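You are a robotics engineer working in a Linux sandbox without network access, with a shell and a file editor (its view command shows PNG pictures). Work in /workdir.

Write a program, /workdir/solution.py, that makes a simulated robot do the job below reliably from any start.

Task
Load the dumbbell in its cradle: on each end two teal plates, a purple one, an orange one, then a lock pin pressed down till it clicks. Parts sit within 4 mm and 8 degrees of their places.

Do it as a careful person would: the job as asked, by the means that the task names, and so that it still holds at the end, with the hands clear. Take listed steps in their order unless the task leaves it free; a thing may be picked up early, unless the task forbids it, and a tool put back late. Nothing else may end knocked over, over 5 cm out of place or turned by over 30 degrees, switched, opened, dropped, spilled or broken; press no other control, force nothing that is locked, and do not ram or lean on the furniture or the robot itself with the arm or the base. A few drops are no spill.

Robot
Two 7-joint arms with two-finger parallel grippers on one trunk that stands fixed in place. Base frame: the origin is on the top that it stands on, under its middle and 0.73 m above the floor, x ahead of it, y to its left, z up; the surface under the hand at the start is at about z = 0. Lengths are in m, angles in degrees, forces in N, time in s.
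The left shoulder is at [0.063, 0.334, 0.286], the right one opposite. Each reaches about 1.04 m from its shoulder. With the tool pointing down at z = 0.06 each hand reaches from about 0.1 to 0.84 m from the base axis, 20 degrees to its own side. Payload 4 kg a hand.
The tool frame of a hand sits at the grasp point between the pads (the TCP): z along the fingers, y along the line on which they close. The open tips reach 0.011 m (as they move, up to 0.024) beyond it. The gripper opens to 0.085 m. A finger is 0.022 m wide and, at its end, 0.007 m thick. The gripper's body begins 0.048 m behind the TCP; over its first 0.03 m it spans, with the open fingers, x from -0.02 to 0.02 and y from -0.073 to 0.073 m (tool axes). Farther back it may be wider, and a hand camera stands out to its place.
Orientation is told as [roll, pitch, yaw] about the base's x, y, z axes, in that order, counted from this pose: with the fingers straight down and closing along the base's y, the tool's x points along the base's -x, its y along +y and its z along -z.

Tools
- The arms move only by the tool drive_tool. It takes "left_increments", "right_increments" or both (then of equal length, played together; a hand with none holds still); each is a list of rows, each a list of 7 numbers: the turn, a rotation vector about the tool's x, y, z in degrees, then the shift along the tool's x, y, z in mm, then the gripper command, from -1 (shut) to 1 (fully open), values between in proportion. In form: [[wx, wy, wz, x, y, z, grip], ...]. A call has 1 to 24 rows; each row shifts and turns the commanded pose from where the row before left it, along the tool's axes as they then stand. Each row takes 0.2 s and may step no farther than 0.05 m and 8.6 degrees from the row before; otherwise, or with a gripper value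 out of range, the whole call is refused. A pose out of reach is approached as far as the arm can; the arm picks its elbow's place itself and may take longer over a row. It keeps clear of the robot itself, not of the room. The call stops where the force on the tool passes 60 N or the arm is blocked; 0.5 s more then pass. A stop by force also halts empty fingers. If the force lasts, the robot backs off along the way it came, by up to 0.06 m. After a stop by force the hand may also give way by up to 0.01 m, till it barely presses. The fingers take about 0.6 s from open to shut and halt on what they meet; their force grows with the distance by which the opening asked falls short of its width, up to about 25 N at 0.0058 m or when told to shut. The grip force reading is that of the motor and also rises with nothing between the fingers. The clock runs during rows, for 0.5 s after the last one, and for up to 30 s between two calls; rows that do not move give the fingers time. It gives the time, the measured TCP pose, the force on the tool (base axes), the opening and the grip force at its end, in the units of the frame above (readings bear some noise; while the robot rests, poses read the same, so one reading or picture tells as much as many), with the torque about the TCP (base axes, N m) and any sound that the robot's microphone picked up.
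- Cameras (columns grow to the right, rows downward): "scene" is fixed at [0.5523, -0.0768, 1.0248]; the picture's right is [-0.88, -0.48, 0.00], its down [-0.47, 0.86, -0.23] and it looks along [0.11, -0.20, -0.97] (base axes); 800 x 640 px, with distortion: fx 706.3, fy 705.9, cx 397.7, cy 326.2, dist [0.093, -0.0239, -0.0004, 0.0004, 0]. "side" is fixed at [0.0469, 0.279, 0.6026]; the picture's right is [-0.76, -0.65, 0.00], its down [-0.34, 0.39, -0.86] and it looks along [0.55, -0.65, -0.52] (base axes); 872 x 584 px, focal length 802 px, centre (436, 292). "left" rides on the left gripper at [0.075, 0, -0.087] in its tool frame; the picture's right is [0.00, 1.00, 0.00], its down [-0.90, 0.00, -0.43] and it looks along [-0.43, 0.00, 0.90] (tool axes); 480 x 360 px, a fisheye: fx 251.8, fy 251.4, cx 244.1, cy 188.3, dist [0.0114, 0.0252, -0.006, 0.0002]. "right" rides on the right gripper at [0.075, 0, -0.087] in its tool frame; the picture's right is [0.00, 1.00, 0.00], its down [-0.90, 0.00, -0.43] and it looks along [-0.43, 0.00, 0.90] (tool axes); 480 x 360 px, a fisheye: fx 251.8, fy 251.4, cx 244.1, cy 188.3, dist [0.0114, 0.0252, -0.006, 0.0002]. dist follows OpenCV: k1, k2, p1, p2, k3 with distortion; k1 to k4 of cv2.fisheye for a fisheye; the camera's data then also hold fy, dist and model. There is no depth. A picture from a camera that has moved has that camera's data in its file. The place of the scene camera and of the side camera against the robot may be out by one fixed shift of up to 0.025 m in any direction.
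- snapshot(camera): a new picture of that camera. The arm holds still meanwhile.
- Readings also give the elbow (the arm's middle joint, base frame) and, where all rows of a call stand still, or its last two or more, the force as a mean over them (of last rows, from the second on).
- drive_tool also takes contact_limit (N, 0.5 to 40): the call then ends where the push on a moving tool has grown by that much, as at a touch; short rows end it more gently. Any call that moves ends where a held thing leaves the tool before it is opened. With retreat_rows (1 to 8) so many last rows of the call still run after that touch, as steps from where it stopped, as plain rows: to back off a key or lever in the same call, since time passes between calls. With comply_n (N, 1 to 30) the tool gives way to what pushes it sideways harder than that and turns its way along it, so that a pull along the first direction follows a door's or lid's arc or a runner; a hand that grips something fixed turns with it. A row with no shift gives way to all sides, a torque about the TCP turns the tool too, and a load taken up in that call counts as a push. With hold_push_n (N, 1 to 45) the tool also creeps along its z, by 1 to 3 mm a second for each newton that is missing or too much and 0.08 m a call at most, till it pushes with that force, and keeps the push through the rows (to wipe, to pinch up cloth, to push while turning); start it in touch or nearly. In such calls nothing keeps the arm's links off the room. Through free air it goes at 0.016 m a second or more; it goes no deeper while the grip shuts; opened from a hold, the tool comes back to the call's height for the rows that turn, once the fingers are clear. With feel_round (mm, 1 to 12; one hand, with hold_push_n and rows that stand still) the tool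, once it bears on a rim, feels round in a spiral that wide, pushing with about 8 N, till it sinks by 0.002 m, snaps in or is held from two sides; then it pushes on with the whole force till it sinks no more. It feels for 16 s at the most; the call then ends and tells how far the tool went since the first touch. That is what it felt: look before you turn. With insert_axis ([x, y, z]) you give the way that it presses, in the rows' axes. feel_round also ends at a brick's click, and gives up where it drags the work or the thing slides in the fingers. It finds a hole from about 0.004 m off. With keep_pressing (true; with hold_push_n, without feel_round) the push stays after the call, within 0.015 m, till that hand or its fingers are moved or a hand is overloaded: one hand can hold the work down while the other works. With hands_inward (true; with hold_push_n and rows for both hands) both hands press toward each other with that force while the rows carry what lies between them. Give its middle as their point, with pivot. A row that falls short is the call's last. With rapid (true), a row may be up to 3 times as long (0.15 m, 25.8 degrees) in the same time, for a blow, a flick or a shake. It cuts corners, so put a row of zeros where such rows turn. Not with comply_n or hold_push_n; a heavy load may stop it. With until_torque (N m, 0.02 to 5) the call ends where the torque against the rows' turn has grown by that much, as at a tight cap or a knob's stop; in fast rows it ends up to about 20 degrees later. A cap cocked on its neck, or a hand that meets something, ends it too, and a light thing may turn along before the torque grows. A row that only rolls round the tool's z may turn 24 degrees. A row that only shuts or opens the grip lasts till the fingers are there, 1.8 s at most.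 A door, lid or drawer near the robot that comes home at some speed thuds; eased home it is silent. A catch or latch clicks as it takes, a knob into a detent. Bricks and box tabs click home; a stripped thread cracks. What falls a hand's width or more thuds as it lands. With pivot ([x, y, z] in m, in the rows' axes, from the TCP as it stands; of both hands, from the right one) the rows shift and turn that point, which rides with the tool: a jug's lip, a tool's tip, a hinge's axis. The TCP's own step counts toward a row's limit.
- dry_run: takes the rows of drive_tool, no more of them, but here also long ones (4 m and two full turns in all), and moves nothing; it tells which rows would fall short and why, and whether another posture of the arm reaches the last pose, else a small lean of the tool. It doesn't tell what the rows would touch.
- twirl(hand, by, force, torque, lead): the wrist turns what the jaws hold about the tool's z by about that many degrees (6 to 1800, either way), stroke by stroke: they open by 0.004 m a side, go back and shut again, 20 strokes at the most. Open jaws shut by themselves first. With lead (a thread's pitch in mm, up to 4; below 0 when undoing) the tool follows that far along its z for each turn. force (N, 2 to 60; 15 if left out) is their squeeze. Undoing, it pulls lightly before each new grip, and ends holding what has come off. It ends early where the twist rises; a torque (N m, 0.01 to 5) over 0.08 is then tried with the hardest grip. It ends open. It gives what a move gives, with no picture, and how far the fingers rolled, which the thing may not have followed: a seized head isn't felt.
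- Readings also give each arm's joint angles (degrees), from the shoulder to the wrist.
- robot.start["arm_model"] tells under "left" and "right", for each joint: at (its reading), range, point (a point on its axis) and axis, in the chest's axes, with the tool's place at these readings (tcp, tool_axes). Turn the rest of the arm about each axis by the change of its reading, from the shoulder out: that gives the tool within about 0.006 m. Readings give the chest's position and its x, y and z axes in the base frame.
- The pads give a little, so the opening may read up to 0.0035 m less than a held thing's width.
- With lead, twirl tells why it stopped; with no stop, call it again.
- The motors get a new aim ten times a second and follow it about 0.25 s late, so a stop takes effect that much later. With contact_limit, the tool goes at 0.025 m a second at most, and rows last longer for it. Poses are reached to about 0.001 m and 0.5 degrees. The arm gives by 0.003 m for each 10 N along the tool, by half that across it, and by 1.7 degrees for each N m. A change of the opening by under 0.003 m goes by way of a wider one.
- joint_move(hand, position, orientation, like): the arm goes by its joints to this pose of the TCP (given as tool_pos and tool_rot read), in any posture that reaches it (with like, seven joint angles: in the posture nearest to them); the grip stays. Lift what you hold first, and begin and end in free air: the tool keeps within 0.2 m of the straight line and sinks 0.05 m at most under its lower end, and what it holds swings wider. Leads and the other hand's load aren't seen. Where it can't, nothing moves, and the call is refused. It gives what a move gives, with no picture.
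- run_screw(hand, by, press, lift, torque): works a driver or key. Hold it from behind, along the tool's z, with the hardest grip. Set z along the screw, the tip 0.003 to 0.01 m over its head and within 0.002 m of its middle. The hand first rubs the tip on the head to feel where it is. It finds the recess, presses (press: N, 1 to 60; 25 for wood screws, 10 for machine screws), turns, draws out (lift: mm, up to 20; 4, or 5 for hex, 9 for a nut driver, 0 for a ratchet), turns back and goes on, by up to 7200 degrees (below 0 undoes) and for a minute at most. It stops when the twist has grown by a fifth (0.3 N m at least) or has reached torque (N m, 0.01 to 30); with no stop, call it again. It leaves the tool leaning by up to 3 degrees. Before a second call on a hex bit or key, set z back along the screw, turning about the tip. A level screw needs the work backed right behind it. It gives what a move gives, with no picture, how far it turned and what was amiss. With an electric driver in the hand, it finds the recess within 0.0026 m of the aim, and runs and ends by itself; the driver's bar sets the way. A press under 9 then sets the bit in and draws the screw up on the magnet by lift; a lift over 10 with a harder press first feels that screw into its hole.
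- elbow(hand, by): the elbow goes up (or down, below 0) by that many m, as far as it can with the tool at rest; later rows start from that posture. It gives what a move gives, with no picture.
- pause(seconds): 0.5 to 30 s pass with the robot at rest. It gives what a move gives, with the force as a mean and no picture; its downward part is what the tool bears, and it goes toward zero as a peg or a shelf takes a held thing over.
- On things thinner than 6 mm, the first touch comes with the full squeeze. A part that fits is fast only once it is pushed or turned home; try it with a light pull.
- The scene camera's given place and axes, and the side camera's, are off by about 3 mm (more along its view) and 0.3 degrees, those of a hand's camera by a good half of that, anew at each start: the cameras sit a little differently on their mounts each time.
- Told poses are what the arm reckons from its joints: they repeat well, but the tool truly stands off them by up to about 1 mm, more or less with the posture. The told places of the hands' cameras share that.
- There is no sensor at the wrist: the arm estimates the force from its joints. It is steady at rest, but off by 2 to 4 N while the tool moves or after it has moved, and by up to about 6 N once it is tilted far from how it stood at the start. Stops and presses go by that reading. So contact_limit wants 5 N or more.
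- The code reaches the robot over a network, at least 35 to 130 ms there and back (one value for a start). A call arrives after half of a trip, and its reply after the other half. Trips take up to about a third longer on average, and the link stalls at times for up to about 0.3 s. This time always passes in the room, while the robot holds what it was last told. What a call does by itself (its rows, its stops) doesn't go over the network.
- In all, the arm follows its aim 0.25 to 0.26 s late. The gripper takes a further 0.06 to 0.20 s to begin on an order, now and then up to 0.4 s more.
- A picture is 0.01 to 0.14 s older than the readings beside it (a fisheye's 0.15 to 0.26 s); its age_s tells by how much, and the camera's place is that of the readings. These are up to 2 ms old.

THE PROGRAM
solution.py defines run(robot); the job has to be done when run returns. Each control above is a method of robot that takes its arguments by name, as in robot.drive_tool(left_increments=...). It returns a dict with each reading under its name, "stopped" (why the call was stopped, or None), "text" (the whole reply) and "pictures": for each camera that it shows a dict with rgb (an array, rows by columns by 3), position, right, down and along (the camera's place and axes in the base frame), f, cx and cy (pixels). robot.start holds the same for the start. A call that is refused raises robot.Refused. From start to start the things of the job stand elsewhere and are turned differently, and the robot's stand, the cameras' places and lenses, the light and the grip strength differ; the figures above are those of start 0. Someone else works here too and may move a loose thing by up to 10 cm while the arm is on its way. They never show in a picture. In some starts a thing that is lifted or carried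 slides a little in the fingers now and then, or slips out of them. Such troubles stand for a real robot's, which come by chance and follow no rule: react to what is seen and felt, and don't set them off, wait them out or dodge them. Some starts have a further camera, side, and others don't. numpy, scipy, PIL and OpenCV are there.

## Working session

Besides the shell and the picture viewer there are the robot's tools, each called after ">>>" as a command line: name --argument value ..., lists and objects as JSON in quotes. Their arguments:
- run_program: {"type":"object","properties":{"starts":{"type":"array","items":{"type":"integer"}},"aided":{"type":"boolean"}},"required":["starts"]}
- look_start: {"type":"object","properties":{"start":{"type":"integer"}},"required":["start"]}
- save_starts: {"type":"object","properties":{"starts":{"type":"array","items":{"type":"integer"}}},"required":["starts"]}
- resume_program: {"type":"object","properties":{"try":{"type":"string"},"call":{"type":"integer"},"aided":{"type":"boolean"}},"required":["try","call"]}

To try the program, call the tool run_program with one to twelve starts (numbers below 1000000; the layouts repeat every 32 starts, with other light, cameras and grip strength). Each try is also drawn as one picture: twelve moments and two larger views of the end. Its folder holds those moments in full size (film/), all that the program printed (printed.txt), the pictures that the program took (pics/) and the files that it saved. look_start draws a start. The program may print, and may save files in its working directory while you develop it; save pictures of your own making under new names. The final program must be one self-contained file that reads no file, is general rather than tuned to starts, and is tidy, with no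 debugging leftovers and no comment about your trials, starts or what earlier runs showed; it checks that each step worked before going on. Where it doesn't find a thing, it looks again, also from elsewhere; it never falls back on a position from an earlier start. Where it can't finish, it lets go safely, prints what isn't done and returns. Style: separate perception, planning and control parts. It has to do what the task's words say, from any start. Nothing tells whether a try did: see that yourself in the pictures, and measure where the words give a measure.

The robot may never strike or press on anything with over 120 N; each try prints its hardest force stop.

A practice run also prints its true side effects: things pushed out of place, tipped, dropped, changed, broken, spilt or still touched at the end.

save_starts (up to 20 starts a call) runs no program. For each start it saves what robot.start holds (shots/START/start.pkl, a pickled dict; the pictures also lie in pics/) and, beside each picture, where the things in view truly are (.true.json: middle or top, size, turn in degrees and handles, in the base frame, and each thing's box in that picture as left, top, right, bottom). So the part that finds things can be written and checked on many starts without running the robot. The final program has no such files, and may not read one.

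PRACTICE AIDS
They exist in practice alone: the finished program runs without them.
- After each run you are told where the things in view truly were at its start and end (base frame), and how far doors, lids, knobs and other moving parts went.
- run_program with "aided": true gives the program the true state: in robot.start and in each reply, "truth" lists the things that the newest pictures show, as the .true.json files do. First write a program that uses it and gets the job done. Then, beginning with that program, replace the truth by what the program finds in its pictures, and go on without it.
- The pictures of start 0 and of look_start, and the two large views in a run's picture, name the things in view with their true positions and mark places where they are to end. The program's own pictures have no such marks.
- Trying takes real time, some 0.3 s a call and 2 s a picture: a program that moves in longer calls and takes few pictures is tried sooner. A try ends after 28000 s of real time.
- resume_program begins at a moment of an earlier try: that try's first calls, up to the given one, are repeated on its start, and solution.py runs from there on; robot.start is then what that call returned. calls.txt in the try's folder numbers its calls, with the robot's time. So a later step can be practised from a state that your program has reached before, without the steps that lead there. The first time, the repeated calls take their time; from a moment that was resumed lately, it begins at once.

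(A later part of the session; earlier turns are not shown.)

>>> run_program --starts '[62,53,63,40,50,61,57,32,41,46,49,51]' --aided true

```text
start 62: the program ran to its end; ended at 1385 s after 806 calls; force stops 0; side effects: none; picture: runs/018_start62/film.png
truly, at the start (base frame, m): dumbbell bar middle [0.514, -0.317, 0.032], turned -176.0 degrees; large weight plate middle [0.289, -0.214, 0.054], turned -85.0 degrees; large weight plate middle [0.379, -0.206, 0.054], turned -85.0 degrees; medium weight plate middle [0.334, -0.21, 0.044], turned -85.0 degrees; small weight plate middle [0.244, -0.218, 0.037], turned -85.0 degrees; large weight plate middle [0.705, -0.225, 0.054], turned -95.0 degrees; large weight plate middle [0.839, -0.237, 0.054], turned -95.0 degrees; medium weight plate middle [0.75, -0.229, 0.044], turned -95.0 degrees; small weight plate middle [0.794, -0.233, 0.037], turned -95.0 degrees; lock pin middle [0.451, -0.237, 0.021], turned 2.0 degrees; lock pin middle [0.612, -0.406, 0.021], turned -178.0 degrees; dumbbell leaflet middle [0.464, -0.624, 0.133], turned 178.0 degrees; bar rest middle [0.514, -0.317, 0.019], turned -176.0 degrees; plate rack middle [0.334, -0.21, 0.019], turned -175.0 degrees
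truly, at the end (base frame, m): dumbbell bar middle [0.541, -0.415, 0.059], turned 180.0 degrees; large weight plate middle [0.469, -0.415, 0.058], turned -90.0 degrees; large weight plate middle [0.481, -0.415, 0.058], turned -90.0 degrees; medium weight plate middle [0.459, -0.415, 0.058], turned -90.0 degrees; small weight plate middle [0.45, -0.415, 0.058], turned -90.0 degrees; large weight plate middle [0.6, -0.415, 0.058], turned -90.0 degrees; large weight plate middle [0.612, -0.415, 0.058], turned -90.0 degrees; medium weight plate middle [0.623, -0.415, 0.058], turned -90.0 degrees; small weight plate middle [0.632, -0.415, 0.058], turned -90.0 degrees; lock pin middle [0.647, -0.408, 0.017], turned 0.0 degrees; lock pin middle [0.435, -0.415, 0.064], turned -99.0 degrees; plate rack middle [0.336, -0.21, 0.019], turned -175.0 degrees; bar rest middle [0.514, -0.317, 0.019], turned -176.0 degrees; dumbbell leaflet middle [0.464, -0.624, 0.133], turned 178.0 degrees
Setback: the right arm was stopped: emulated slip.
Setback: the purple plate slipped out of the fingers.
Setback: the right arm was stopped: emulated slip.
Setback: the purple plate is not where it should be.
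Setback: the right arm was stopped: emulated slip.
Setback: the fingers did not close on the pin.
Setback: the right arm was stopped: emulated slip.
Setback: the right arm was stopped: emulated slip.
Not done: the far end is not locked.
real 2617 s, cpu 166 s

start 53: the program ran to its end; ended at 2325 s after 1464 calls; force stops 0; side effects: db pin l on the floor; picture: runs/018_start53/film.png
truly, at the start (base frame, m): dumbbell bar middle [0.513, -0.371, 0.032], turned -179.0 degrees; large weight plate middle [0.315, -0.27, 0.054], turned -92.0 degrees; large weight plate middle [0.405, -0.274, 0.054], turned -92.0 degrees; medium weight plate middle [0.36, -0.272, 0.044], turned -92.0 degrees; small weight plate middle [0.27, -0.269, 0.037], turned -92.0 degrees; large weight plate middle [0.682, -0.261, 0.054], turned -93.0 degrees; large weight plate middle [0.817, -0.268, 0.054], turned -93.0 degrees; medium weight plate middle [0.727, -0.264, 0.044], turned -93.0 degrees; small weight plate middle [0.772, -0.266, 0.037], turned -93.0 degrees; lock pin middle [0.436, -0.234, 0.021], turned 13.0 degrees; lock pin middle [0.678, -0.413, 0.021], turned -71.0 degrees; dumbbell leaflet middle [0.428, -0.686, 0.133], turned -178.0 degrees; plate rack middle [0.36, -0.272, 0.019], turned 178.0 degrees; bar rest middle [0.513, -0.371, 0.019], turned -179.0 degrees; plate rack middle [0.727, -0.264, 0.019], turned 177.0 degrees
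truly, at the end (base frame, m): dumbbell bar middle [0.541, -0.465, 0.062], turned 180.0 degrees; large weight plate middle [0.315, -0.27, 0.054], turned -92.0 degrees; large weight plate middle [0.439, -0.465, 0.056], turned -61.0 degrees; medium weight plate middle [0.36, -0.272, 0.044], turned -92.0 degrees; small weight plate middle [0.27, -0.269, 0.038], turned -92.0 degrees; large weight plate middle [0.682, -0.261, 0.054], turned -93.0 degrees; large weight plate middle [0.817, -0.268, 0.054], turned -93.0 degrees; medium weight plate middle [0.727, -0.264, 0.044], turned -93.0 degrees; small weight plate middle [0.772, -0.266, 0.037], turned -93.0 degrees; lock pin middle [0.35, -0.181, -0.721], turned 1.0 degrees; lock pin middle [0.45, -0.275, 0.033], turned -90.0 degrees; plate rack middle [0.36, -0.272, 0.019], turned 178.0 degrees; bar rest middle [0.513, -0.37, 0.019], turned -179.0 degrees; dumbbell leaflet middle [0.429, -0.693, 0.133], turned -178.0 degrees
Setback: the right arm was stopped: emulated slip.
Setback: the teal plate is not where it should be.
Setback: the teal plate is not where it should be.
Setback: the teal plate is not where it should be.
Setback: the teal plate is not where it should be.
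Setback: the teal plate is not where it should be.
Setback: the teal plate is not where it should be.
Setback: the teal plate is not where it should be.
Setback: the teal plate is not where it should be.
Setback: the teal plate is not where it should be.
Setback: the teal plate is not where it should be.
Setback: the teal plate is not where it should be.
Setback: the teal plate is not where it should be.
Setback: the teal plate is not where it should be.
Not done: the bar is not seated in the cradle; the near end lacks plates (teal, purple, orange); the plates on the near end are not in their places; the near end is not locked; the far end lacks plates (teal, teal, purple, orange); the far end is not locked.
real 3526 s, cpu 275 s

start 63: the program ran to its end; ended at 1423 s after 879 calls; force stops 0; side effects: db pin l on the floor; picture: runs/018_start63/film.png
truly, at the start (base frame, m): dumbbell bar middle [0.64, -0.405, 0.032], turned 180.0 degrees; large weight plate middle [0.381, -0.332, 0.054], turned -92.0 degrees; large weight plate middle [0.471, -0.336, 0.054], turned -92.0 degrees; medium weight plate middle [0.426, -0.334, 0.044], turned -92.0 degrees; small weight plate middle [0.336, -0.331, 0.037], turned -92.0 degrees; large weight plate middle [0.699, -0.288, 0.054], turned -89.0 degrees; large weight plate middle [0.834, -0.287, 0.054], turned -89.0 degrees; medium weight plate middle [0.744, -0.288, 0.044], turned -89.0 degrees; small weight plate middle [0.789, -0.288, 0.037], turned -89.0 degrees; lock pin middle [0.523, -0.271, 0.021], turned 92.0 degrees; lock pin middle [0.748, -0.45, 0.009], turned -144.0 degrees; plate rack middle [0.426, -0.334, 0.019], turned 178.0 degrees; dumbbell leaflet middle [0.574, -0.745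, 0.133], turned -162.0 degrees; plate rack middle [0.744, -0.288, 0.019], turned -179.0 degrees; bar rest middle [0.64, -0.405, 0.019], turned 180.0 degrees
truly, at the end (base frame, m): dumbbell bar middle [0.638, -0.515, 0.059], turned 180.0 degrees; large weight plate middle [0.567, -0.515, 0.058], turned -90.0 degrees; large weight plate middle [0.579, -0.515, 0.058], turned 90.0 degrees; medium weight plate middle [0.556, -0.515, 0.058], turned -90.0 degrees; small weight plate middle [0.547, -0.515, 0.058], turned -90.0 degrees; large weight plate middle [0.698, -0.515, 0.058], turned -90.0 degrees; large weight plate middle [0.71, -0.515, 0.058], turned 90.0 degrees; medium weight plate middle [0.72, -0.515, 0.058], turned -90.0 degrees; small weight plate middle [0.729, -0.515, 0.058], turned -90.0 degrees; lock pin middle [0.334, -0.56, -0.721], turned -44.0 degrees; lock pin middle [0.533, -0.515, 0.064], turned 60.0 degrees; plate rack middle [0.426, -0.334, 0.019], turned 178.0 degrees
Setback: the fingers did not close on the pin.
Setback: the right arm was stopped: emulated slip.
Setback: the right arm was stopped: emulated slip.
Setback: the right arm was stopped: emulated slip.
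Setback: the right arm was stopped: emulated slip.
Not done: the far end is not locked.
real 2690 s, cpu 110 s

start 40: the program ran to its end; ended at 1094 s after 647 calls; force stops 0; side effects: none; picture: runs/018_start40/film.png
truly, at the start (base frame, m): dumbbell bar middle [0.64, -0.305, 0.032], turned -180.0 degrees; large weight plate middle [0.438, -0.193, 0.054], turned -90.0 degrees; large weight plate middle [0.528, -0.193, 0.054], turned -90.0 degrees; medium weight plate middle [0.483, -0.193, 0.044], turned -90.0 degrees; small weight plate middle [0.393, -0.193, 0.037], turned -90.0 degrees; large weight plate middle [0.718, -0.219, 0.054], turned -93.0 degrees; large weight plate middle [0.853, -0.227, 0.054], turned -93.0 degrees; medium weight plate middle [0.763, -0.222, 0.044], turned -93.0 degrees; small weight plate middle [0.808, -0.224, 0.037], turned -93.0 degrees; lock pin middle [0.531, -0.361, 0.021], turned -98.0 degrees; lock pin middle [0.64, -0.25, 0.021], turned -1.0 degrees; plate rack middle [0.483, -0.193, 0.019], turned 180.0 degrees
truly, at the end (base frame, m): dumbbell bar middle [0.639, -0.415, 0.059], turned 180.0 degrees; large weight plate middle [0.568, -0.415, 0.058], turned -90.0 degrees; large weight plate middle [0.579, -0.415, 0.058], turned -90.0 degrees; medium weight plate middle [0.557, -0.415, 0.058], turned -90.0 degrees; small weight plate middle [0.548, -0.415, 0.058], turned 90.0 degrees; large weight plate middle [0.699, -0.415, 0.058], turned -90.0 degrees; large weight plate middle [0.71, -0.415, 0.058], turned -90.0 degrees; medium weight plate middle [0.721, -0.415, 0.058], turned -90.0 degrees; small weight plate middle [0.73, -0.415, 0.058], turned 90.0 degrees; lock pin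 middle [0.744, -0.415, 0.064], turned 36.0 degrees; lock pin middle [0.533, -0.415, 0.065], turned -33.0 degrees; plate rack middle [0.483, -0.193, 0.019], turned 180.0 degrees
Setback: the right arm was stopped: emulated slip.
Setback: the right arm was stopped: stopped in row 12 (right hand): the held thing left the tool; the commanded pose is now the measured one.
Setback: the right arm was stopped: emulated slip.
Setback: the right arm was stopped: emulated slip.
Setback: the right arm was stopped: stopped in row 9 (right hand): the held thing left the tool; the commanded pose is now the measured one.
The dumbbell is loaded and locked.
real 2126 s, cpu 82 s

start 50: the program ran to its end; ended at 512 s after 295 calls; force stops 0; side effects: none; picture: runs/018_start50/film.png
truly, at the start (base frame, m): dumbbell bar middle [0.531, -0.395, 0.029], turned -83.0 degrees; large weight plate middle [0.28, -0.277, 0.054], turned -75.0 degrees; large weight plate middle [0.367, -0.253, 0.054], turned -75.0 degrees; medium weight plate middle [0.323, -0.265, 0.044], turned -75.0 degrees; small weight plate middle [0.236, -0.289, 0.037], turned -75.0 degrees; large weight plate middle [0.682, -0.227, 0.054], turned -92.0 degrees; large weight plate middle [0.817, -0.232, 0.054], turned -92.0 degrees; medium weight plate middle [0.727, -0.228, 0.044], turned -92.0 degrees; small weight plate middle [0.772, -0.23, 0.037], turned -92.0 degrees; lock pin middle [0.458, -0.272, 0.021], turned -137.0 degrees; lock pin middle [0.71, -0.361, 0.021], turned 82.0 degrees; dumbbell leaflet middle [0.432, -0.688, 0.133], turned 180.0 degrees; plate rack middle [0.323, -0.265, 0.019], turned -165.0 degrees
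truly, at the end (base frame, m): dumbbell bar middle [0.474, -0.417, 0.052], turned -176.0 degrees; large weight plate middle [0.28, -0.277, 0.054], turned -75.0 degrees; large weight plate middle [0.367, -0.253, 0.054], turned -75.0 degrees; medium weight plate middle [0.323, -0.265, 0.044], turned -75.0 degrees; small weight plate middle [0.236, -0.289, 0.037], turned -75.0 degrees; large weight plate middle [0.682, -0.227, 0.054], turned -92.0 degrees; large weight plate middle [0.817, -0.232, 0.054], turned -92.0 degrees; medium weight plate middle [0.727, -0.228, 0.044], turned -92.0 degrees; small weight plate middle [0.772, -0.23, 0.037], turned -92.0 degrees; lock pin middle [0.332, -0.387, 0.009], turned 133.0 degrees; lock pin middle [0.71, -0.361, 0.021], turned 82.0 degrees; plate rack middle [0.323, -0.265, 0.019], turned -165.0 degrees; bar rest middle [0.539, -0.305, 0.019], turned -179.0 degrees; dumbbell leaflet middle [0.432, -0.688, 0.133], turned 180.0 degrees
Setback: the bar is not where it should be.
Setback: the right arm was stopped: emulated slip.
Not done: the bar is not seated in the cradle; the near end lacks plates (teal, teal, purple, orange); the near end is not locked; the far end lacks plates (teal, teal, purple, orange); the far end is not locked.
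real 969 s, cpu 96 s

start 61: the program ran to its end; ended at 957 s after 552 calls; force stops 0; side effects: none; picture: runs/018_start61/film.png
truly, at the start (base frame, m): dumbbell bar middle [0.54, -0.305, 0.032], turned 180.0 degrees; large weight plate middle [0.271, -0.212, 0.054], turned -90.0 degrees; large weight plate middle [0.361, -0.212, 0.054], turned -90.0 degrees; medium weight plate middle [0.316, -0.212, 0.044], turned -90.0 degrees; small weight plate middle [0.226, -0.212, 0.037], turned -90.0 degrees; large weight plate middle [0.667, -0.213, 0.054], turned -96.0 degrees; large weight plate middle [0.801, -0.226, 0.054], turned -96.0 degrees; medium weight plate middle [0.712, -0.217, 0.044], turned -96.0 degrees; small weight plate middle [0.756, -0.221, 0.037], turned -96.0 degrees; lock pin middle [0.377, -0.305, 0.021], turned -109.0 degrees; lock pin middle [0.651, -0.362, 0.021], turned 131.0 degrees; dumbbell leaflet middle [0.492, -0.644, 0.133], turned -173.0 degrees; bar rest middle [0.54, -0.305, 0.019], turned 180.0 degrees; plate rack middle [0.316, -0.212, 0.019], turned 180.0 degrees
truly, at the end (base frame, m): dumbbell bar middle [0.541, -0.415, 0.059], turned 180.0 degrees; large weight plate middle [0.47, -0.415, 0.058], turned 90.0 degrees; large weight plate middle [0.481, -0.415, 0.058], turned -90.0 degrees; medium weight plate middle [0.459, -0.415, 0.058], turned -90.0 degrees; small weight plate middle [0.45, -0.415, 0.058], turned -90.0 degrees; large weight plate middle [0.601, -0.415, 0.058], turned -90.0 degrees; large weight plate middle [0.612, -0.415, 0.058], turned 90.0 degrees; medium weight plate middle [0.623, -0.415, 0.058], turned -90.0 degrees; small weight plate middle [0.632, -0.415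, 0.058], turned -90.0 degrees; lock pin middle [0.435, -0.415, 0.064], turned -154.0 degrees; lock pin middle [0.405, -0.316, 0.021], turned -3.0 degrees; plate rack middle [0.317, -0.212, 0.019], turned -180.0 degrees; bar rest middle [0.54, -0.305, 0.019], turned 180.0 degrees; dumbbell leaflet middle [0.497, -0.658, 0.133], turned -170.0 degrees
Setback: the right arm was stopped: emulated slip.
Setback: the right arm was stopped: emulated slip.
Setback: the right arm was stopped: emulated slip.
Setback: the right arm was stopped: emulated slip.
Not done: the far end is not locked.
real 1926 s, cpu 106 s

start 57: the program ran to its end; ended at 933 s after 543 calls; force stops 0; side effects: db plate r0 on the floor; picture: runs/018_start57/film.png
truly, at the start (base frame, m): dumbbell bar middle [0.553, -0.309, 0.032], turned -179.0 degrees; large weight plate middle [0.298, -0.226, 0.054], turned -81.0 degrees; large weight plate middle [0.387, -0.213, 0.054], turned -81.0 degrees; medium weight plate middle [0.342, -0.22, 0.044], turned -81.0 degrees; small weight plate middle [0.253, -0.233, 0.037], turned -81.0 degrees; large weight plate middle [0.708, -0.2, 0.054], turned -90.0 degrees; large weight plate middle [0.843, -0.199, 0.054], turned -90.0 degrees; medium weight plate middle [0.753, -0.2, 0.044], turned -90.0 degrees; small weight plate middle [0.798, -0.2, 0.037], turned -90.0 degrees; lock pin middle [0.443, -0.373, 0.021], turned 30.0 degrees; lock pin middle [0.624, -0.179, 0.021], turned -90.0 degrees; dumbbell leaflet middle [0.441, -0.636, 0.133], turned 170.0 degrees; bar rest middle [0.553, -0.309, 0.019], turned -179.0 degrees; plate rack middle [0.753, -0.2, 0.019], turned -180.0 degrees; plate rack middle [0.342, -0.22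, 0.019], turned -171.0 degrees
truly, at the end (base frame, m): dumbbell bar middle [0.541, -0.415, 0.059], turned 180.0 degrees; large weight plate middle [0.601, -0.415, 0.058], turned -90.0 degrees; large weight plate middle [0.481, -0.415, 0.058], turned -90.0 degrees; medium weight plate middle [0.342, -0.22, 0.044], turned -81.0 degrees; small weight plate middle [0.253, -0.233, 0.037], turned -81.0 degrees; large weight plate middle [0.674, -1.787, -0.685], turned 99.0 degrees; large weight plate middle [0.469, -0.415, 0.058], turned -90.0 degrees; medium weight plate middle [0.706, -0.202, 0.045], turned -90.0 degrees; small weight plate middle [0.752, -0.202, 0.038], turned -90.0 degrees; lock pin middle [0.617, -0.204, 0.033], turned -4.0 degrees; lock pin middle [0.432, -0.206, 0.033], turned -16.0 degrees; plate rack middle [0.342, -0.22, 0.019], turned -171.0 degrees; dumbbell leaflet middle [0.441, -0.636, 0.133], turned 170.0 degrees; bar rest middle [0.552, -0.31, 0.019], turned -180.0 degrees
Setback: the right arm was stopped: emulated slip.
Not done: the near end lacks plates (purple, orange); the near end is not locked; the far end lacks plates (teal, purple, orange); the far end is not locked; a rack is not back in its place.
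real 1729 s, cpu 133 s

start 32: the program ran to its end; ended at 34 s after 35 calls; force stops 0; side effects: none; picture: runs/018_start32/film.png
truly, at the start (base frame, m): dumbbell bar middle [0.557, -0.306, 0.032], turned 178.0 degrees; large weight plate middle [0.317, -0.225, 0.054], turned -88.0 degrees; large weight plate middle [0.407, -0.222, 0.054], turned -88.0 degrees; medium weight plate middle [0.362, -0.224, 0.044], turned -88.0 degrees; small weight plate middle [0.272, -0.227, 0.037], turned -88.0 degrees; large weight plate middle [0.69, -0.207, 0.054], turned -94.0 degrees; large weight plate middle [0.825, -0.216, 0.054], turned -94.0 degrees; medium weight plate middle [0.735, -0.21, 0.044], turned -94.0 degrees; small weight plate middle [0.78, -0.213, 0.037], turned -94.0 degrees; lock pin middle [0.47, -0.407, 0.021], turned -102.0 degrees; lock pin middle [0.62, -0.384, 0.021], turned -18.0 degrees; dumbbell leaflet middle [0.463, -0.589, 0.133], turned 169.0 degrees; plate rack middle [0.362, -0.224, 0.019], turned -178.0 degrees; bar rest middle [0.557, -0.306, 0.019], turned 178.0 degrees
truly, at the end (base frame, m): dumbbell bar middle [0.557, -0.306, 0.032], turned 178.0 degrees; large weight plate middle [0.317, -0.225, 0.054], turned -88.0 degrees; large weight plate middle [0.407, -0.222, 0.054], turned -88.0 degrees; medium weight plate middle [0.362, -0.224, 0.044], turned -88.0 degrees; small weight plate middle [0.272, -0.227, 0.037], turned -88.0 degrees; large weight plate middle [0.69, -0.207, 0.054], turned -94.0 degrees; large weight plate middle [0.825, -0.216, 0.054], turned -94.0 degrees; medium weight plate middle [0.735, -0.21, 0.044], turned -94.0 degrees; small weight plate middle [0.78, -0.213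, 0.037], turned -94.0 degrees; lock pin middle [0.47, -0.407, 0.021], turned -102.0 degrees; lock pin middle [0.62, -0.384, 0.021], turned -18.0 degrees; plate rack middle [0.362, -0.224, 0.019], turned -178.0 degrees; dumbbell leaflet middle [0.463, -0.589, 0.133], turned 169.0 degrees; bar rest middle [0.557, -0.306, 0.019], turned 178.0 degrees
Setback: the right arm fell short by 13 mm and 10 degrees.
Setback: the right arm fell short by 57 mm and 0 degrees.
Setback: the right arm fell short by 57 mm and 1 degrees.
Setback: the right arm fell short by 10 mm and 10 degrees.
Setback: the right arm fell short by 57 mm and 0 degrees.
Setback: the right arm fell short by 58 mm and 0 degrees.
Setback: the right arm fell short by 11 mm and 9 degrees.
Setback: the right arm fell short by 57 mm and 0 degrees.
Setback: the right arm fell short by 58 mm and 0 degrees.
Setback: the right arm fell short by 12 mm and 9 degrees.
Setback: the right arm fell short by 57 mm and 0 degrees.
Setback: the right arm fell short by 57 mm and 0 degrees.
Setback: the right arm fell short by 16 mm and 8 degrees.
Setback: the right arm fell short by 58 mm and 0 degrees.
Setback: the right arm fell short by 58 mm and 0 degrees.
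Setback: the right arm fell short by 19 mm and 8 degrees.
Setback: the right arm fell short by 58 mm and 0 degrees.
Setback: the right arm fell short by 58 mm and 0 degrees.
Setback: the right arm fell short by 12 mm and 8 degrees.
Not done: the bar or its cradle was not found, so nothing could be checked.
real 53 s, cpu 1 s

start 41: the program ran to its end; ended at 1206 s after 717 calls; force stops 0; side effects: none; picture: runs/018_start41/film.png
truly, at the start (base frame, m): dumbbell bar middle [0.504, -0.373, 0.032], turned -173.0 degrees; large weight plate middle [0.288, -0.249, 0.054], turned -91.0 degrees; large weight plate middle [0.378, -0.25, 0.054], turned -91.0 degrees; medium weight plate middle [0.333, -0.25, 0.044], turned -91.0 degrees; small weight plate middle [0.243, -0.248, 0.037], turned -91.0 degrees; large weight plate middle [0.65, -0.275, 0.054], turned -91.0 degrees; large weight plate middle [0.785, -0.276, 0.054], turned -91.0 degrees; medium weight plate middle [0.695, -0.275, 0.044], turned -91.0 degrees; small weight plate middle [0.74, -0.276, 0.037], turned -91.0 degrees; lock pin middle [0.416, -0.276, 0.019], turned -110.0 degrees; lock pin middle [0.744, -0.203, 0.021], turned 143.0 degrees; dumbbell leaflet middle [0.517, -0.737, 0.133], turned 172.0 degrees; bar rest middle [0.504, -0.373, 0.019], turned -173.0 degrees; plate rack middle [0.333, -0.25, 0.019], turned 179.0 degrees
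truly, at the end (base frame, m): dumbbell bar middle [0.54, -0.465, 0.059], turned 180.0 degrees; large weight plate middle [0.468, -0.465, 0.058], turned -90.0 degrees; large weight plate middle [0.48, -0.465, 0.058], turned -90.0 degrees; medium weight plate middle [0.458, -0.465, 0.058], turned -90.0 degrees; small weight plate middle [0.449, -0.465, 0.058], turned -90.0 degrees; large weight plate middle [0.599, -0.465, 0.058], turned -90.0 degrees; large weight plate middle [0.611, -0.465, 0.058], turned -90.0 degrees; medium weight plate middle [0.622, -0.465, 0.058], turned -90.0 degrees; small weight plate middle [0.631, -0.465, 0.058], turned -90.0 degrees; lock pin middle [0.645, -0.465, 0.064], turned 127.0 degrees; lock pin middle [0.434, -0.465, 0.064], turned 100.0 degrees; plate rack middle [0.333, -0.25, 0.019], turned 179.0 degrees; bar rest middle [0.504, -0.373, 0.019], turned -173.0 degrees
Setback: the right arm was stopped: emulated slip.
Setback: the right arm was stopped: emulated slip.
Setback: the right arm was stopped: stopped in row 6 (right hand): the held thing left the tool; the commanded pose is now the measured one.
Setback: the right arm was stopped: emulated slip.
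Setback: the right arm was stopped: emulated slip.
Setback: the right arm was stopped: emulated slip.
Setback: the right arm was stopped: emulated slip.
Setback: the right arm was stopped: stopped in row 9 (right hand): the held thing left the tool; the commanded pose is now the measured one.
Setback: the right arm was stopped: emulated slip.
The dumbbell is loaded and locked.
real 2320 s, cpu 88 s

start 46: the program ran to its end; ended at 889 s after 528 calls; force stops 0; side effects: none; picture: runs/018_start46/film.png
truly, at the start (base frame, m): dumbbell bar middle [0.419, -0.344, 0.02], turned -150.0 degrees; large weight plate middle [0.271, -0.214, 0.054], turned -90.0 degrees; large weight plate middle [0.361, -0.214, 0.054], turned -90.0 degrees; medium weight plate middle [0.316, -0.214, 0.044], turned -90.0 degrees; small weight plate middle [0.226, -0.213, 0.037], turned -90.0 degrees; large weight plate middle [0.678, -0.219, 0.054], turned -97.0 degrees; large weight plate middle [0.812, -0.234, 0.054], turned -97.0 degrees; medium weight plate middle [0.723, -0.224, 0.044], turned -97.0 degrees; small weight plate middle [0.767, -0.229, 0.037], turned -97.0 degrees; lock pin middle [0.475, -0.203, 0.021], turned -91.0 degrees; lock pin middle [0.707, -0.359, 0.021], turned 116.0 degrees; dumbbell leaflet middle [0.442, -0.63, 0.133], turned 168.0 degrees; plate rack middle [0.316, -0.214, 0.019], turned 180.0 degrees; bar rest middle [0.599, -0.325, 0.019], turned -177.0 degrees
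truly, at the end (base frame, m): dumbbell bar middle [0.539, -0.415, 0.059], turned 180.0 degrees; large weight plate middle [0.468, -0.415, 0.058], turned -90.0 degrees; large weight plate middle [0.479, -0.415, 0.058], turned -90.0 degrees; medium weight plate middle [0.457, -0.415, 0.058], turned -90.0 degrees; small weight plate middle [0.448, -0.415, 0.058], turned 90.0 degrees; large weight plate middle [0.599, -0.415, 0.058], turned -90.0 degrees; large weight plate middle [0.611, -0.415, 0.058], turned -90.0 degrees; medium weight plate middle [0.621, -0.415, 0.058], turned 90.0 degrees; small weight plate middle [0.63, -0.415, 0.058], turned -90.0 degrees; lock pin middle [0.434, -0.415, 0.064], turned 164.0 degrees; lock pin middle [0.645, -0.415, 0.064], turned -134.0 degrees; plate rack middle [0.316, -0.214, 0.019], turned 180.0 degrees; dumbbell leaflet middle [0.442, -0.63, 0.133], turned 168.0 degrees
Setback: the right arm was stopped: emulated slip.
Setback: the right arm was stopped: emulated slip.
Setback: the right arm was stopped: emulated slip.
Setback: the right arm was stopped: emulated slip.
Setback: the right arm was stopped: emulated slip.
The dumbbell is loaded and locked.
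real 1878 s, cpu 59 s

start 49: the program ran to its end; ended at 1063 s after 640 calls; force stops 0; side effects: none; picture: runs/018_start49/film.png
truly, at the start (base frame, m): dumbbell bar middle [0.545, -0.269, 0.025], turned -95.0 degrees; large weight plate middle [0.301, -0.233, 0.054], turned -94.0 degrees; large weight plate middle [0.391, -0.24, 0.054], turned -94.0 degrees; medium weight plate middle [0.346, -0.236, 0.044], turned -94.0 degrees; small weight plate middle [0.257, -0.23, 0.037], turned -94.0 degrees; large weight plate middle [0.707, -0.242, 0.054], turned -72.0 degrees; large weight plate middle [0.835, -0.199, 0.054], turned -72.0 degrees; medium weight plate middle [0.75, -0.227, 0.044], turned -72.0 degrees; small weight plate middle [0.792, -0.213, 0.037], turned -72.0 degrees; lock pin middle [0.392, -0.341, 0.021], turned -137.0 degrees; lock pin middle [0.62, -0.391, 0.021], turned -129.0 degrees; dumbbell leaflet middle [0.531, -0.644, 0.133], turned 179.0 degrees; bar rest middle [0.538, -0.305, 0.019], turned -179.0 degrees
truly, at the end (base frame, m): dumbbell bar middle [0.539, -0.415, 0.059], turned 180.0 degrees; large weight plate middle [0.467, -0.415, 0.058], turned -90.0 degrees; large weight plate middle [0.479, -0.415, 0.058], turned -90.0 degrees; medium weight plate middle [0.457, -0.415, 0.058], turned -90.0 degrees; small weight plate middle [0.448, -0.415, 0.058], turned -90.0 degrees; large weight plate middle [0.598, -0.415, 0.058], turned 90.0 degrees; large weight plate middle [0.61, -0.415, 0.058], turned -90.0 degrees; medium weight plate middle [0.62, -0.415, 0.058], turned -90.0 degrees; small weight plate middle [0.63, -0.415, 0.058], turned 90.0 degrees; lock pin middle [0.644, -0.415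, 0.064], turned -93.0 degrees; lock pin middle [0.433, -0.415, 0.064], turned -67.0 degrees; plate rack middle [0.346, -0.236, 0.019], turned 176.0 degrees; bar rest middle [0.542, -0.304, 0.019], turned -179.0 degrees
Setback: the right arm was stopped: emulated slip.
Setback: the right arm was stopped: emulated slip.
Setback: the right arm was stopped: emulated slip.
Setback: the right arm was stopped: emulated slip.
Setback: the pin slipped out of the fingers.
The dumbbell is loaded and locked.
real 2245 s, cpu 66 s

start 51: the program ran to its end; ended at 2252 s after 1344 calls; force stops 0; side effects: db pin l on the floor; picture: runs/018_start51/film.png
truly, at the start (base frame, m): dumbbell bar middle [0.572, -0.301, 0.032], turned 179.0 degrees; large weight plate middle [0.334, -0.207, 0.054], turned -85.0 degrees; large weight plate middle [0.423, -0.199, 0.054], turned -85.0 degrees; medium weight plate middle [0.378, -0.203, 0.044], turned -85.0 degrees; small weight plate middle [0.289, -0.212, 0.037], turned -85.0 degrees; large weight plate middle [0.664, -0.203, 0.054], turned -96.0 degrees; large weight plate middle [0.799, -0.217, 0.054], turned -96.0 degrees; medium weight plate middle [0.709, -0.208, 0.044], turned -96.0 degrees; small weight plate middle [0.754, -0.213, 0.037], turned -96.0 degrees; lock pin middle [0.437, -0.378, 0.021], turned -20.0 degrees; lock pin middle [0.629, -0.386, 0.021], turned -12.0 degrees; dumbbell leaflet middle [0.476, -0.581, 0.133], turned 176.0 degrees; bar rest middle [0.572, -0.301, 0.019], turned 179.0 degrees; plate rack middle [0.378, -0.203, 0.019], turned -175.0 degrees; plate rack middle [0.709, -0.208, 0.019], turned 174.0 degrees
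truly, at the end (base frame, m): dumbbell bar middle [0.542, -0.415, 0.059], turned 180.0 degrees; large weight plate middle [0.47, -0.415, 0.058], turned -90.0 degrees; large weight plate middle [0.482, -0.415, 0.058], turned -90.0 degrees; medium weight plate middle [0.378, -0.203, 0.044], turned -85.0 degrees; small weight plate middle [0.289, -0.212, 0.037], turned -85.0 degrees; large weight plate middle [0.602, -0.415, 0.058], turned -90.0 degrees; large weight plate middle [0.756, -0.433, 0.006], turned 106.0 degrees; medium weight plate middle [0.709, -0.208, 0.045], turned -96.0 degrees; small weight plate middle [0.754, -0.213, 0.038], turned -96.0 degrees; lock pin middle [0.549, -1.454, -0.721], turned 21.0 degrees; lock pin middle [0.468, -0.194, 0.033], turned 6.0 degrees; plate rack middle [0.378, -0.203, 0.019], turned -175.0 degrees; dumbbell leaflet middle [0.466, -0.628, 0.133], turned 167.0 degrees; bar rest middle [0.571, -0.3, 0.019], turned 179.0 degrees
Setback: the right arm was stopped: emulated slip.
Setback: the right arm was stopped: emulated slip.
Setback: the right arm was stopped: emulated slip.
Setback: the teal plate would not go into its place.
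Setback: the right arm was stopped: stopped in row 5 (right hand): the held thing left the tool; the commanded pose is now the measured one.
Setback: the right arm was stopped: stopped in row 5 (right hand): the held thing left the tool; the commanded pose is now the measured one.
Setback: the pin is not where it should be.
Setback: the right arm was stopped: stopped in row 2 (right hand): the held thing left the tool; the commanded pose is now the measured one.
Setback: the right arm was stopped: stopped in row 4 (right hand): the held thing left the tool; the commanded pose is now the measured one.
Setback: the right arm was stopped: emulated slip.
Setback: the right arm was stopped: emulated slip.
Setback: the right arm fell short by 9 mm and 1 degrees.
Setback: the right arm fell short by 9 mm and 1 degrees.
Setback: the right arm was stopped: stopped in row 5 (right hand): the held thing left the tool; the commanded pose is now the measured one.
Setback: the right arm was stopped: stopped in row 2 (right hand): the held thing left the tool; the commanded pose is now the measured one.
Setback: the right arm was stopped: stopped in row 7 (right hand): the held thing left the tool; the commanded pose is now the measured one.
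Not done: the near end lacks plates (purple, orange); the near end is not locked; the far end lacks plates (teal, purple, orange); the far end is not locked.
real 3518 s, cpu 270 s
```

```bash
cd /workdir
cat v/rec1.txt | cut -c1-160; head -12 runs/018_start32/log.txt | cut -c1-260; head -5 runs/013_start2/log.txt | cut -c1-200
```

```text
71 pin lying [109, -6, 13] -89 OK poke28@80/l30 haul rack18 [64s]
86 pin lying [100, -11, 21] 78 OK haul poke63@40/l15 bench42 rack18 [289s]
115 pin lying [-97, -2, 21] -159 FAIL (pin)bar18 NONE [31s]
125 pin lying [99, 36, 21] 63 OK poke43@-40/l45 poke28@-100/l0 haul rack18 [72s]
128 pin lying [88, 27, 21] -37 OK haul bench42 rack18 [171s]
139 pin lying [77, -49, 21] 163 OK haul bench18 rack18 [93s]
175 pin lying [132, -26, 9] 118 OK bench18 rack18 [66s]
177 pin lying [-109, -29, 9] 105 OK (pin)bar18 haul bench42 rack18 [172s]
194 orange flat [-319, 130, 4] 0 OK (orange)bar8 bench18 bar8 [71s]
208 pin lying [46, 41, 21] 167 OK poke43@0/l45 haul bench18 rack18 [548s]
216 pin lying [-77, -39, 21] -167 FAIL (pin)bar18 NONE [40s]
217 pin lying [-98, 37, 21] -127 OK (pin)bar18 haul rack18 [287s]
235 pin lying [-112, -28, 9] 176 FAIL (pin)bar18 NONE [15s]
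241 pin lying [114, -7, 13] 34 OK haul bench16 rack18 [162s]
251 pin lying [126, 35, 9] -121 OK haul bench18 rack18 [62s]
268 purple flat [-166, -26, 5] 0 OK (purple)bar10 bench26 bar10 [62s]
275 purple flat [-160, 23, 5] 0 OK (purple)bar10 bench26 bar10 [69s]
280 pin lying [64, -41, 21] -123 FAIL NONE [28s]
{'flat': 44, 'lyin': 111, 'lean': 18, 'up': 127} fail {'flat': 0, 'lyin': 4, 'lean': 0, 'up': 0} time 2983
[('bar', 143), ('bench rack', 64), ('bench bar', 43), ('rack', 26), ('haul bench rack', 8), ('NONE', 4), ('poke haul bench rack', 3), ('poke bar', 2), ('poke ha
  [1] drive 10  t 3.9 [349.5, 350.4, 380.0] [-0.1, 0.0, 0.0] F [-1.3, -1.6, -0.8] gap 85.3 0.1 q [59, -9, 55, 98, 7, 88, 175] 
  [2] drive 1  t 4.6 [381.9, -385.8, 330.1] [0.0, -0.1, 0.1] F [-1.0, -0.4, -0.1] gap 85.3 0.0 q [107, -43, 67, 101, 39, 96, 139] 
  [3] elbow 0 {'hand': 'right', 'by': 0.2} t 6.8 [381.9, -385.4, 329.7] [0.0, 0.0, 0.0] F [-1.6, -0.6, -0.5] gap 85.3 0.0 q [92, -14, 89, 101, 14, 79, 174] 
  [4] drive 12  t 9.5 [282.8, -362.4, 329.3] [0.0, 0.0, 79.7] F [-0.5, 0.0, 1.2] gap 85.3 0.0 q [122, -62, 36, 113, 36, 118, 176] 
>> Setback: the right arm fell short by 13 mm and 10 degrees.
  [5] drive 1  t 10.3 [282.9, -362.2, 329.4] [0.1, 0.0, 79.6] F [-1.4, 0.3, 0.8] gap 85.3 0.1 q [122, -61, 36, 113, 36, 118, 176] 
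  [6] drive 7  t 11.1 [282.6, -361.5, 332.5] [0.0, 0.0, 79.6] F [-0.2, 1.8, -0.6] gap 85.3 0.0 q [122, -61, 36, 113, 36, 118, 176] 
>> Setback: the right arm fell short by 57 mm and 0 degrees.
  [7] drive 1  t 11.8 [282.6, -361.5, 332.4] [0.1, 0.0, 79.6] F [-0.1, 1.8, -0.3] gap 85.3 0.0 q [122, -61, 36, 113, 36, 118, 176] 
  [8] drive 7  t 12.6 [281.1, -359.9, 335.2] [-0.3, -0.2, 79.2] F [-0.9, -1.0, 0.4] gap 85.3 0.0 q [122, -61, 36, 113, 35, 117, 175] 
>> Setback: the right arm fell short by 57 mm and 1 degrees.
  [9] drive 2  t 13.3 [279.4, -358.6, 334.0] [-0.3, -0.2, 80.1] F [-0.2, 0.3, 0.7] gap 85.3 0.1 q [122, -61, 36, 113, 35, 117, 175] 
  [1] drive 9  t 3.7 [349.9, 349.7, 379.9] [0.0, 0.0, -0.1] F [-1.4, -1.9, 0.8] gap 85.1 0.1 q [59, -9, 55, 98, 7, 88, 175] 
  [2] elbow 0 {'hand': 'right', 'by': 0.2} t 4.7 [351.5, -486.1, 354.4] [-0.1, 0.0, 0.1] F [0.6, -0.7, -0.9] gap 85.1 0.1 q [-9, 2, 21, 96, -1, 82, -150] 
  [3] drive 12  t 7.8 [269.9, -359.7, 330.2] [-0.1, -0.1, 90.3] F [-0.1, -1.5, 0.3] gap 85.1 0.1 q [6, -14, 10, 114, 2, 80, -86] 
  [4] shot 0 scene
  [5] drive 4  t 10.0 [385.7, -399.7, 330.1] [-0.1, 3.4, 90.1] F [-1.0, -0.5, -0.2] gap 85.1 0.0 q [4, 3, 14, 100, 3, 77, -81] 
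```

```bash
cd /workdir; wc -l src/*.py; ls runs | tail -30
```

```text
    12 src/00_head.py
   251 src/10_geometry.py
   148 src/20_shapes.py
   273 src/30_pictures.py
   169 src/40_search.py
   299 src/45_scene.py
    85 src/47_dumbbell.py
    93 src/50_reach.py
   228 src/52_grasps.py
   226 src/54_planner.py
   213 src/56_agenda.py
   105 src/60_arm.py
   211 src/70_skills.py
   105 src/80_job.py
  2418 total
015_start27
015_start28
015_start3
015_start31
015_start8
016_start20
017_start17
017_start18
017_start21
017_start24
017_start25
017_start26
017_start27
017_start28
017_start29
017_start3
017_start31
017_start8
018_start32
018_start40
018_start41
018_start46
018_start49
018_start50
018_start51
018_start53
018_start57
018_start61
018_start62
018_start63
```

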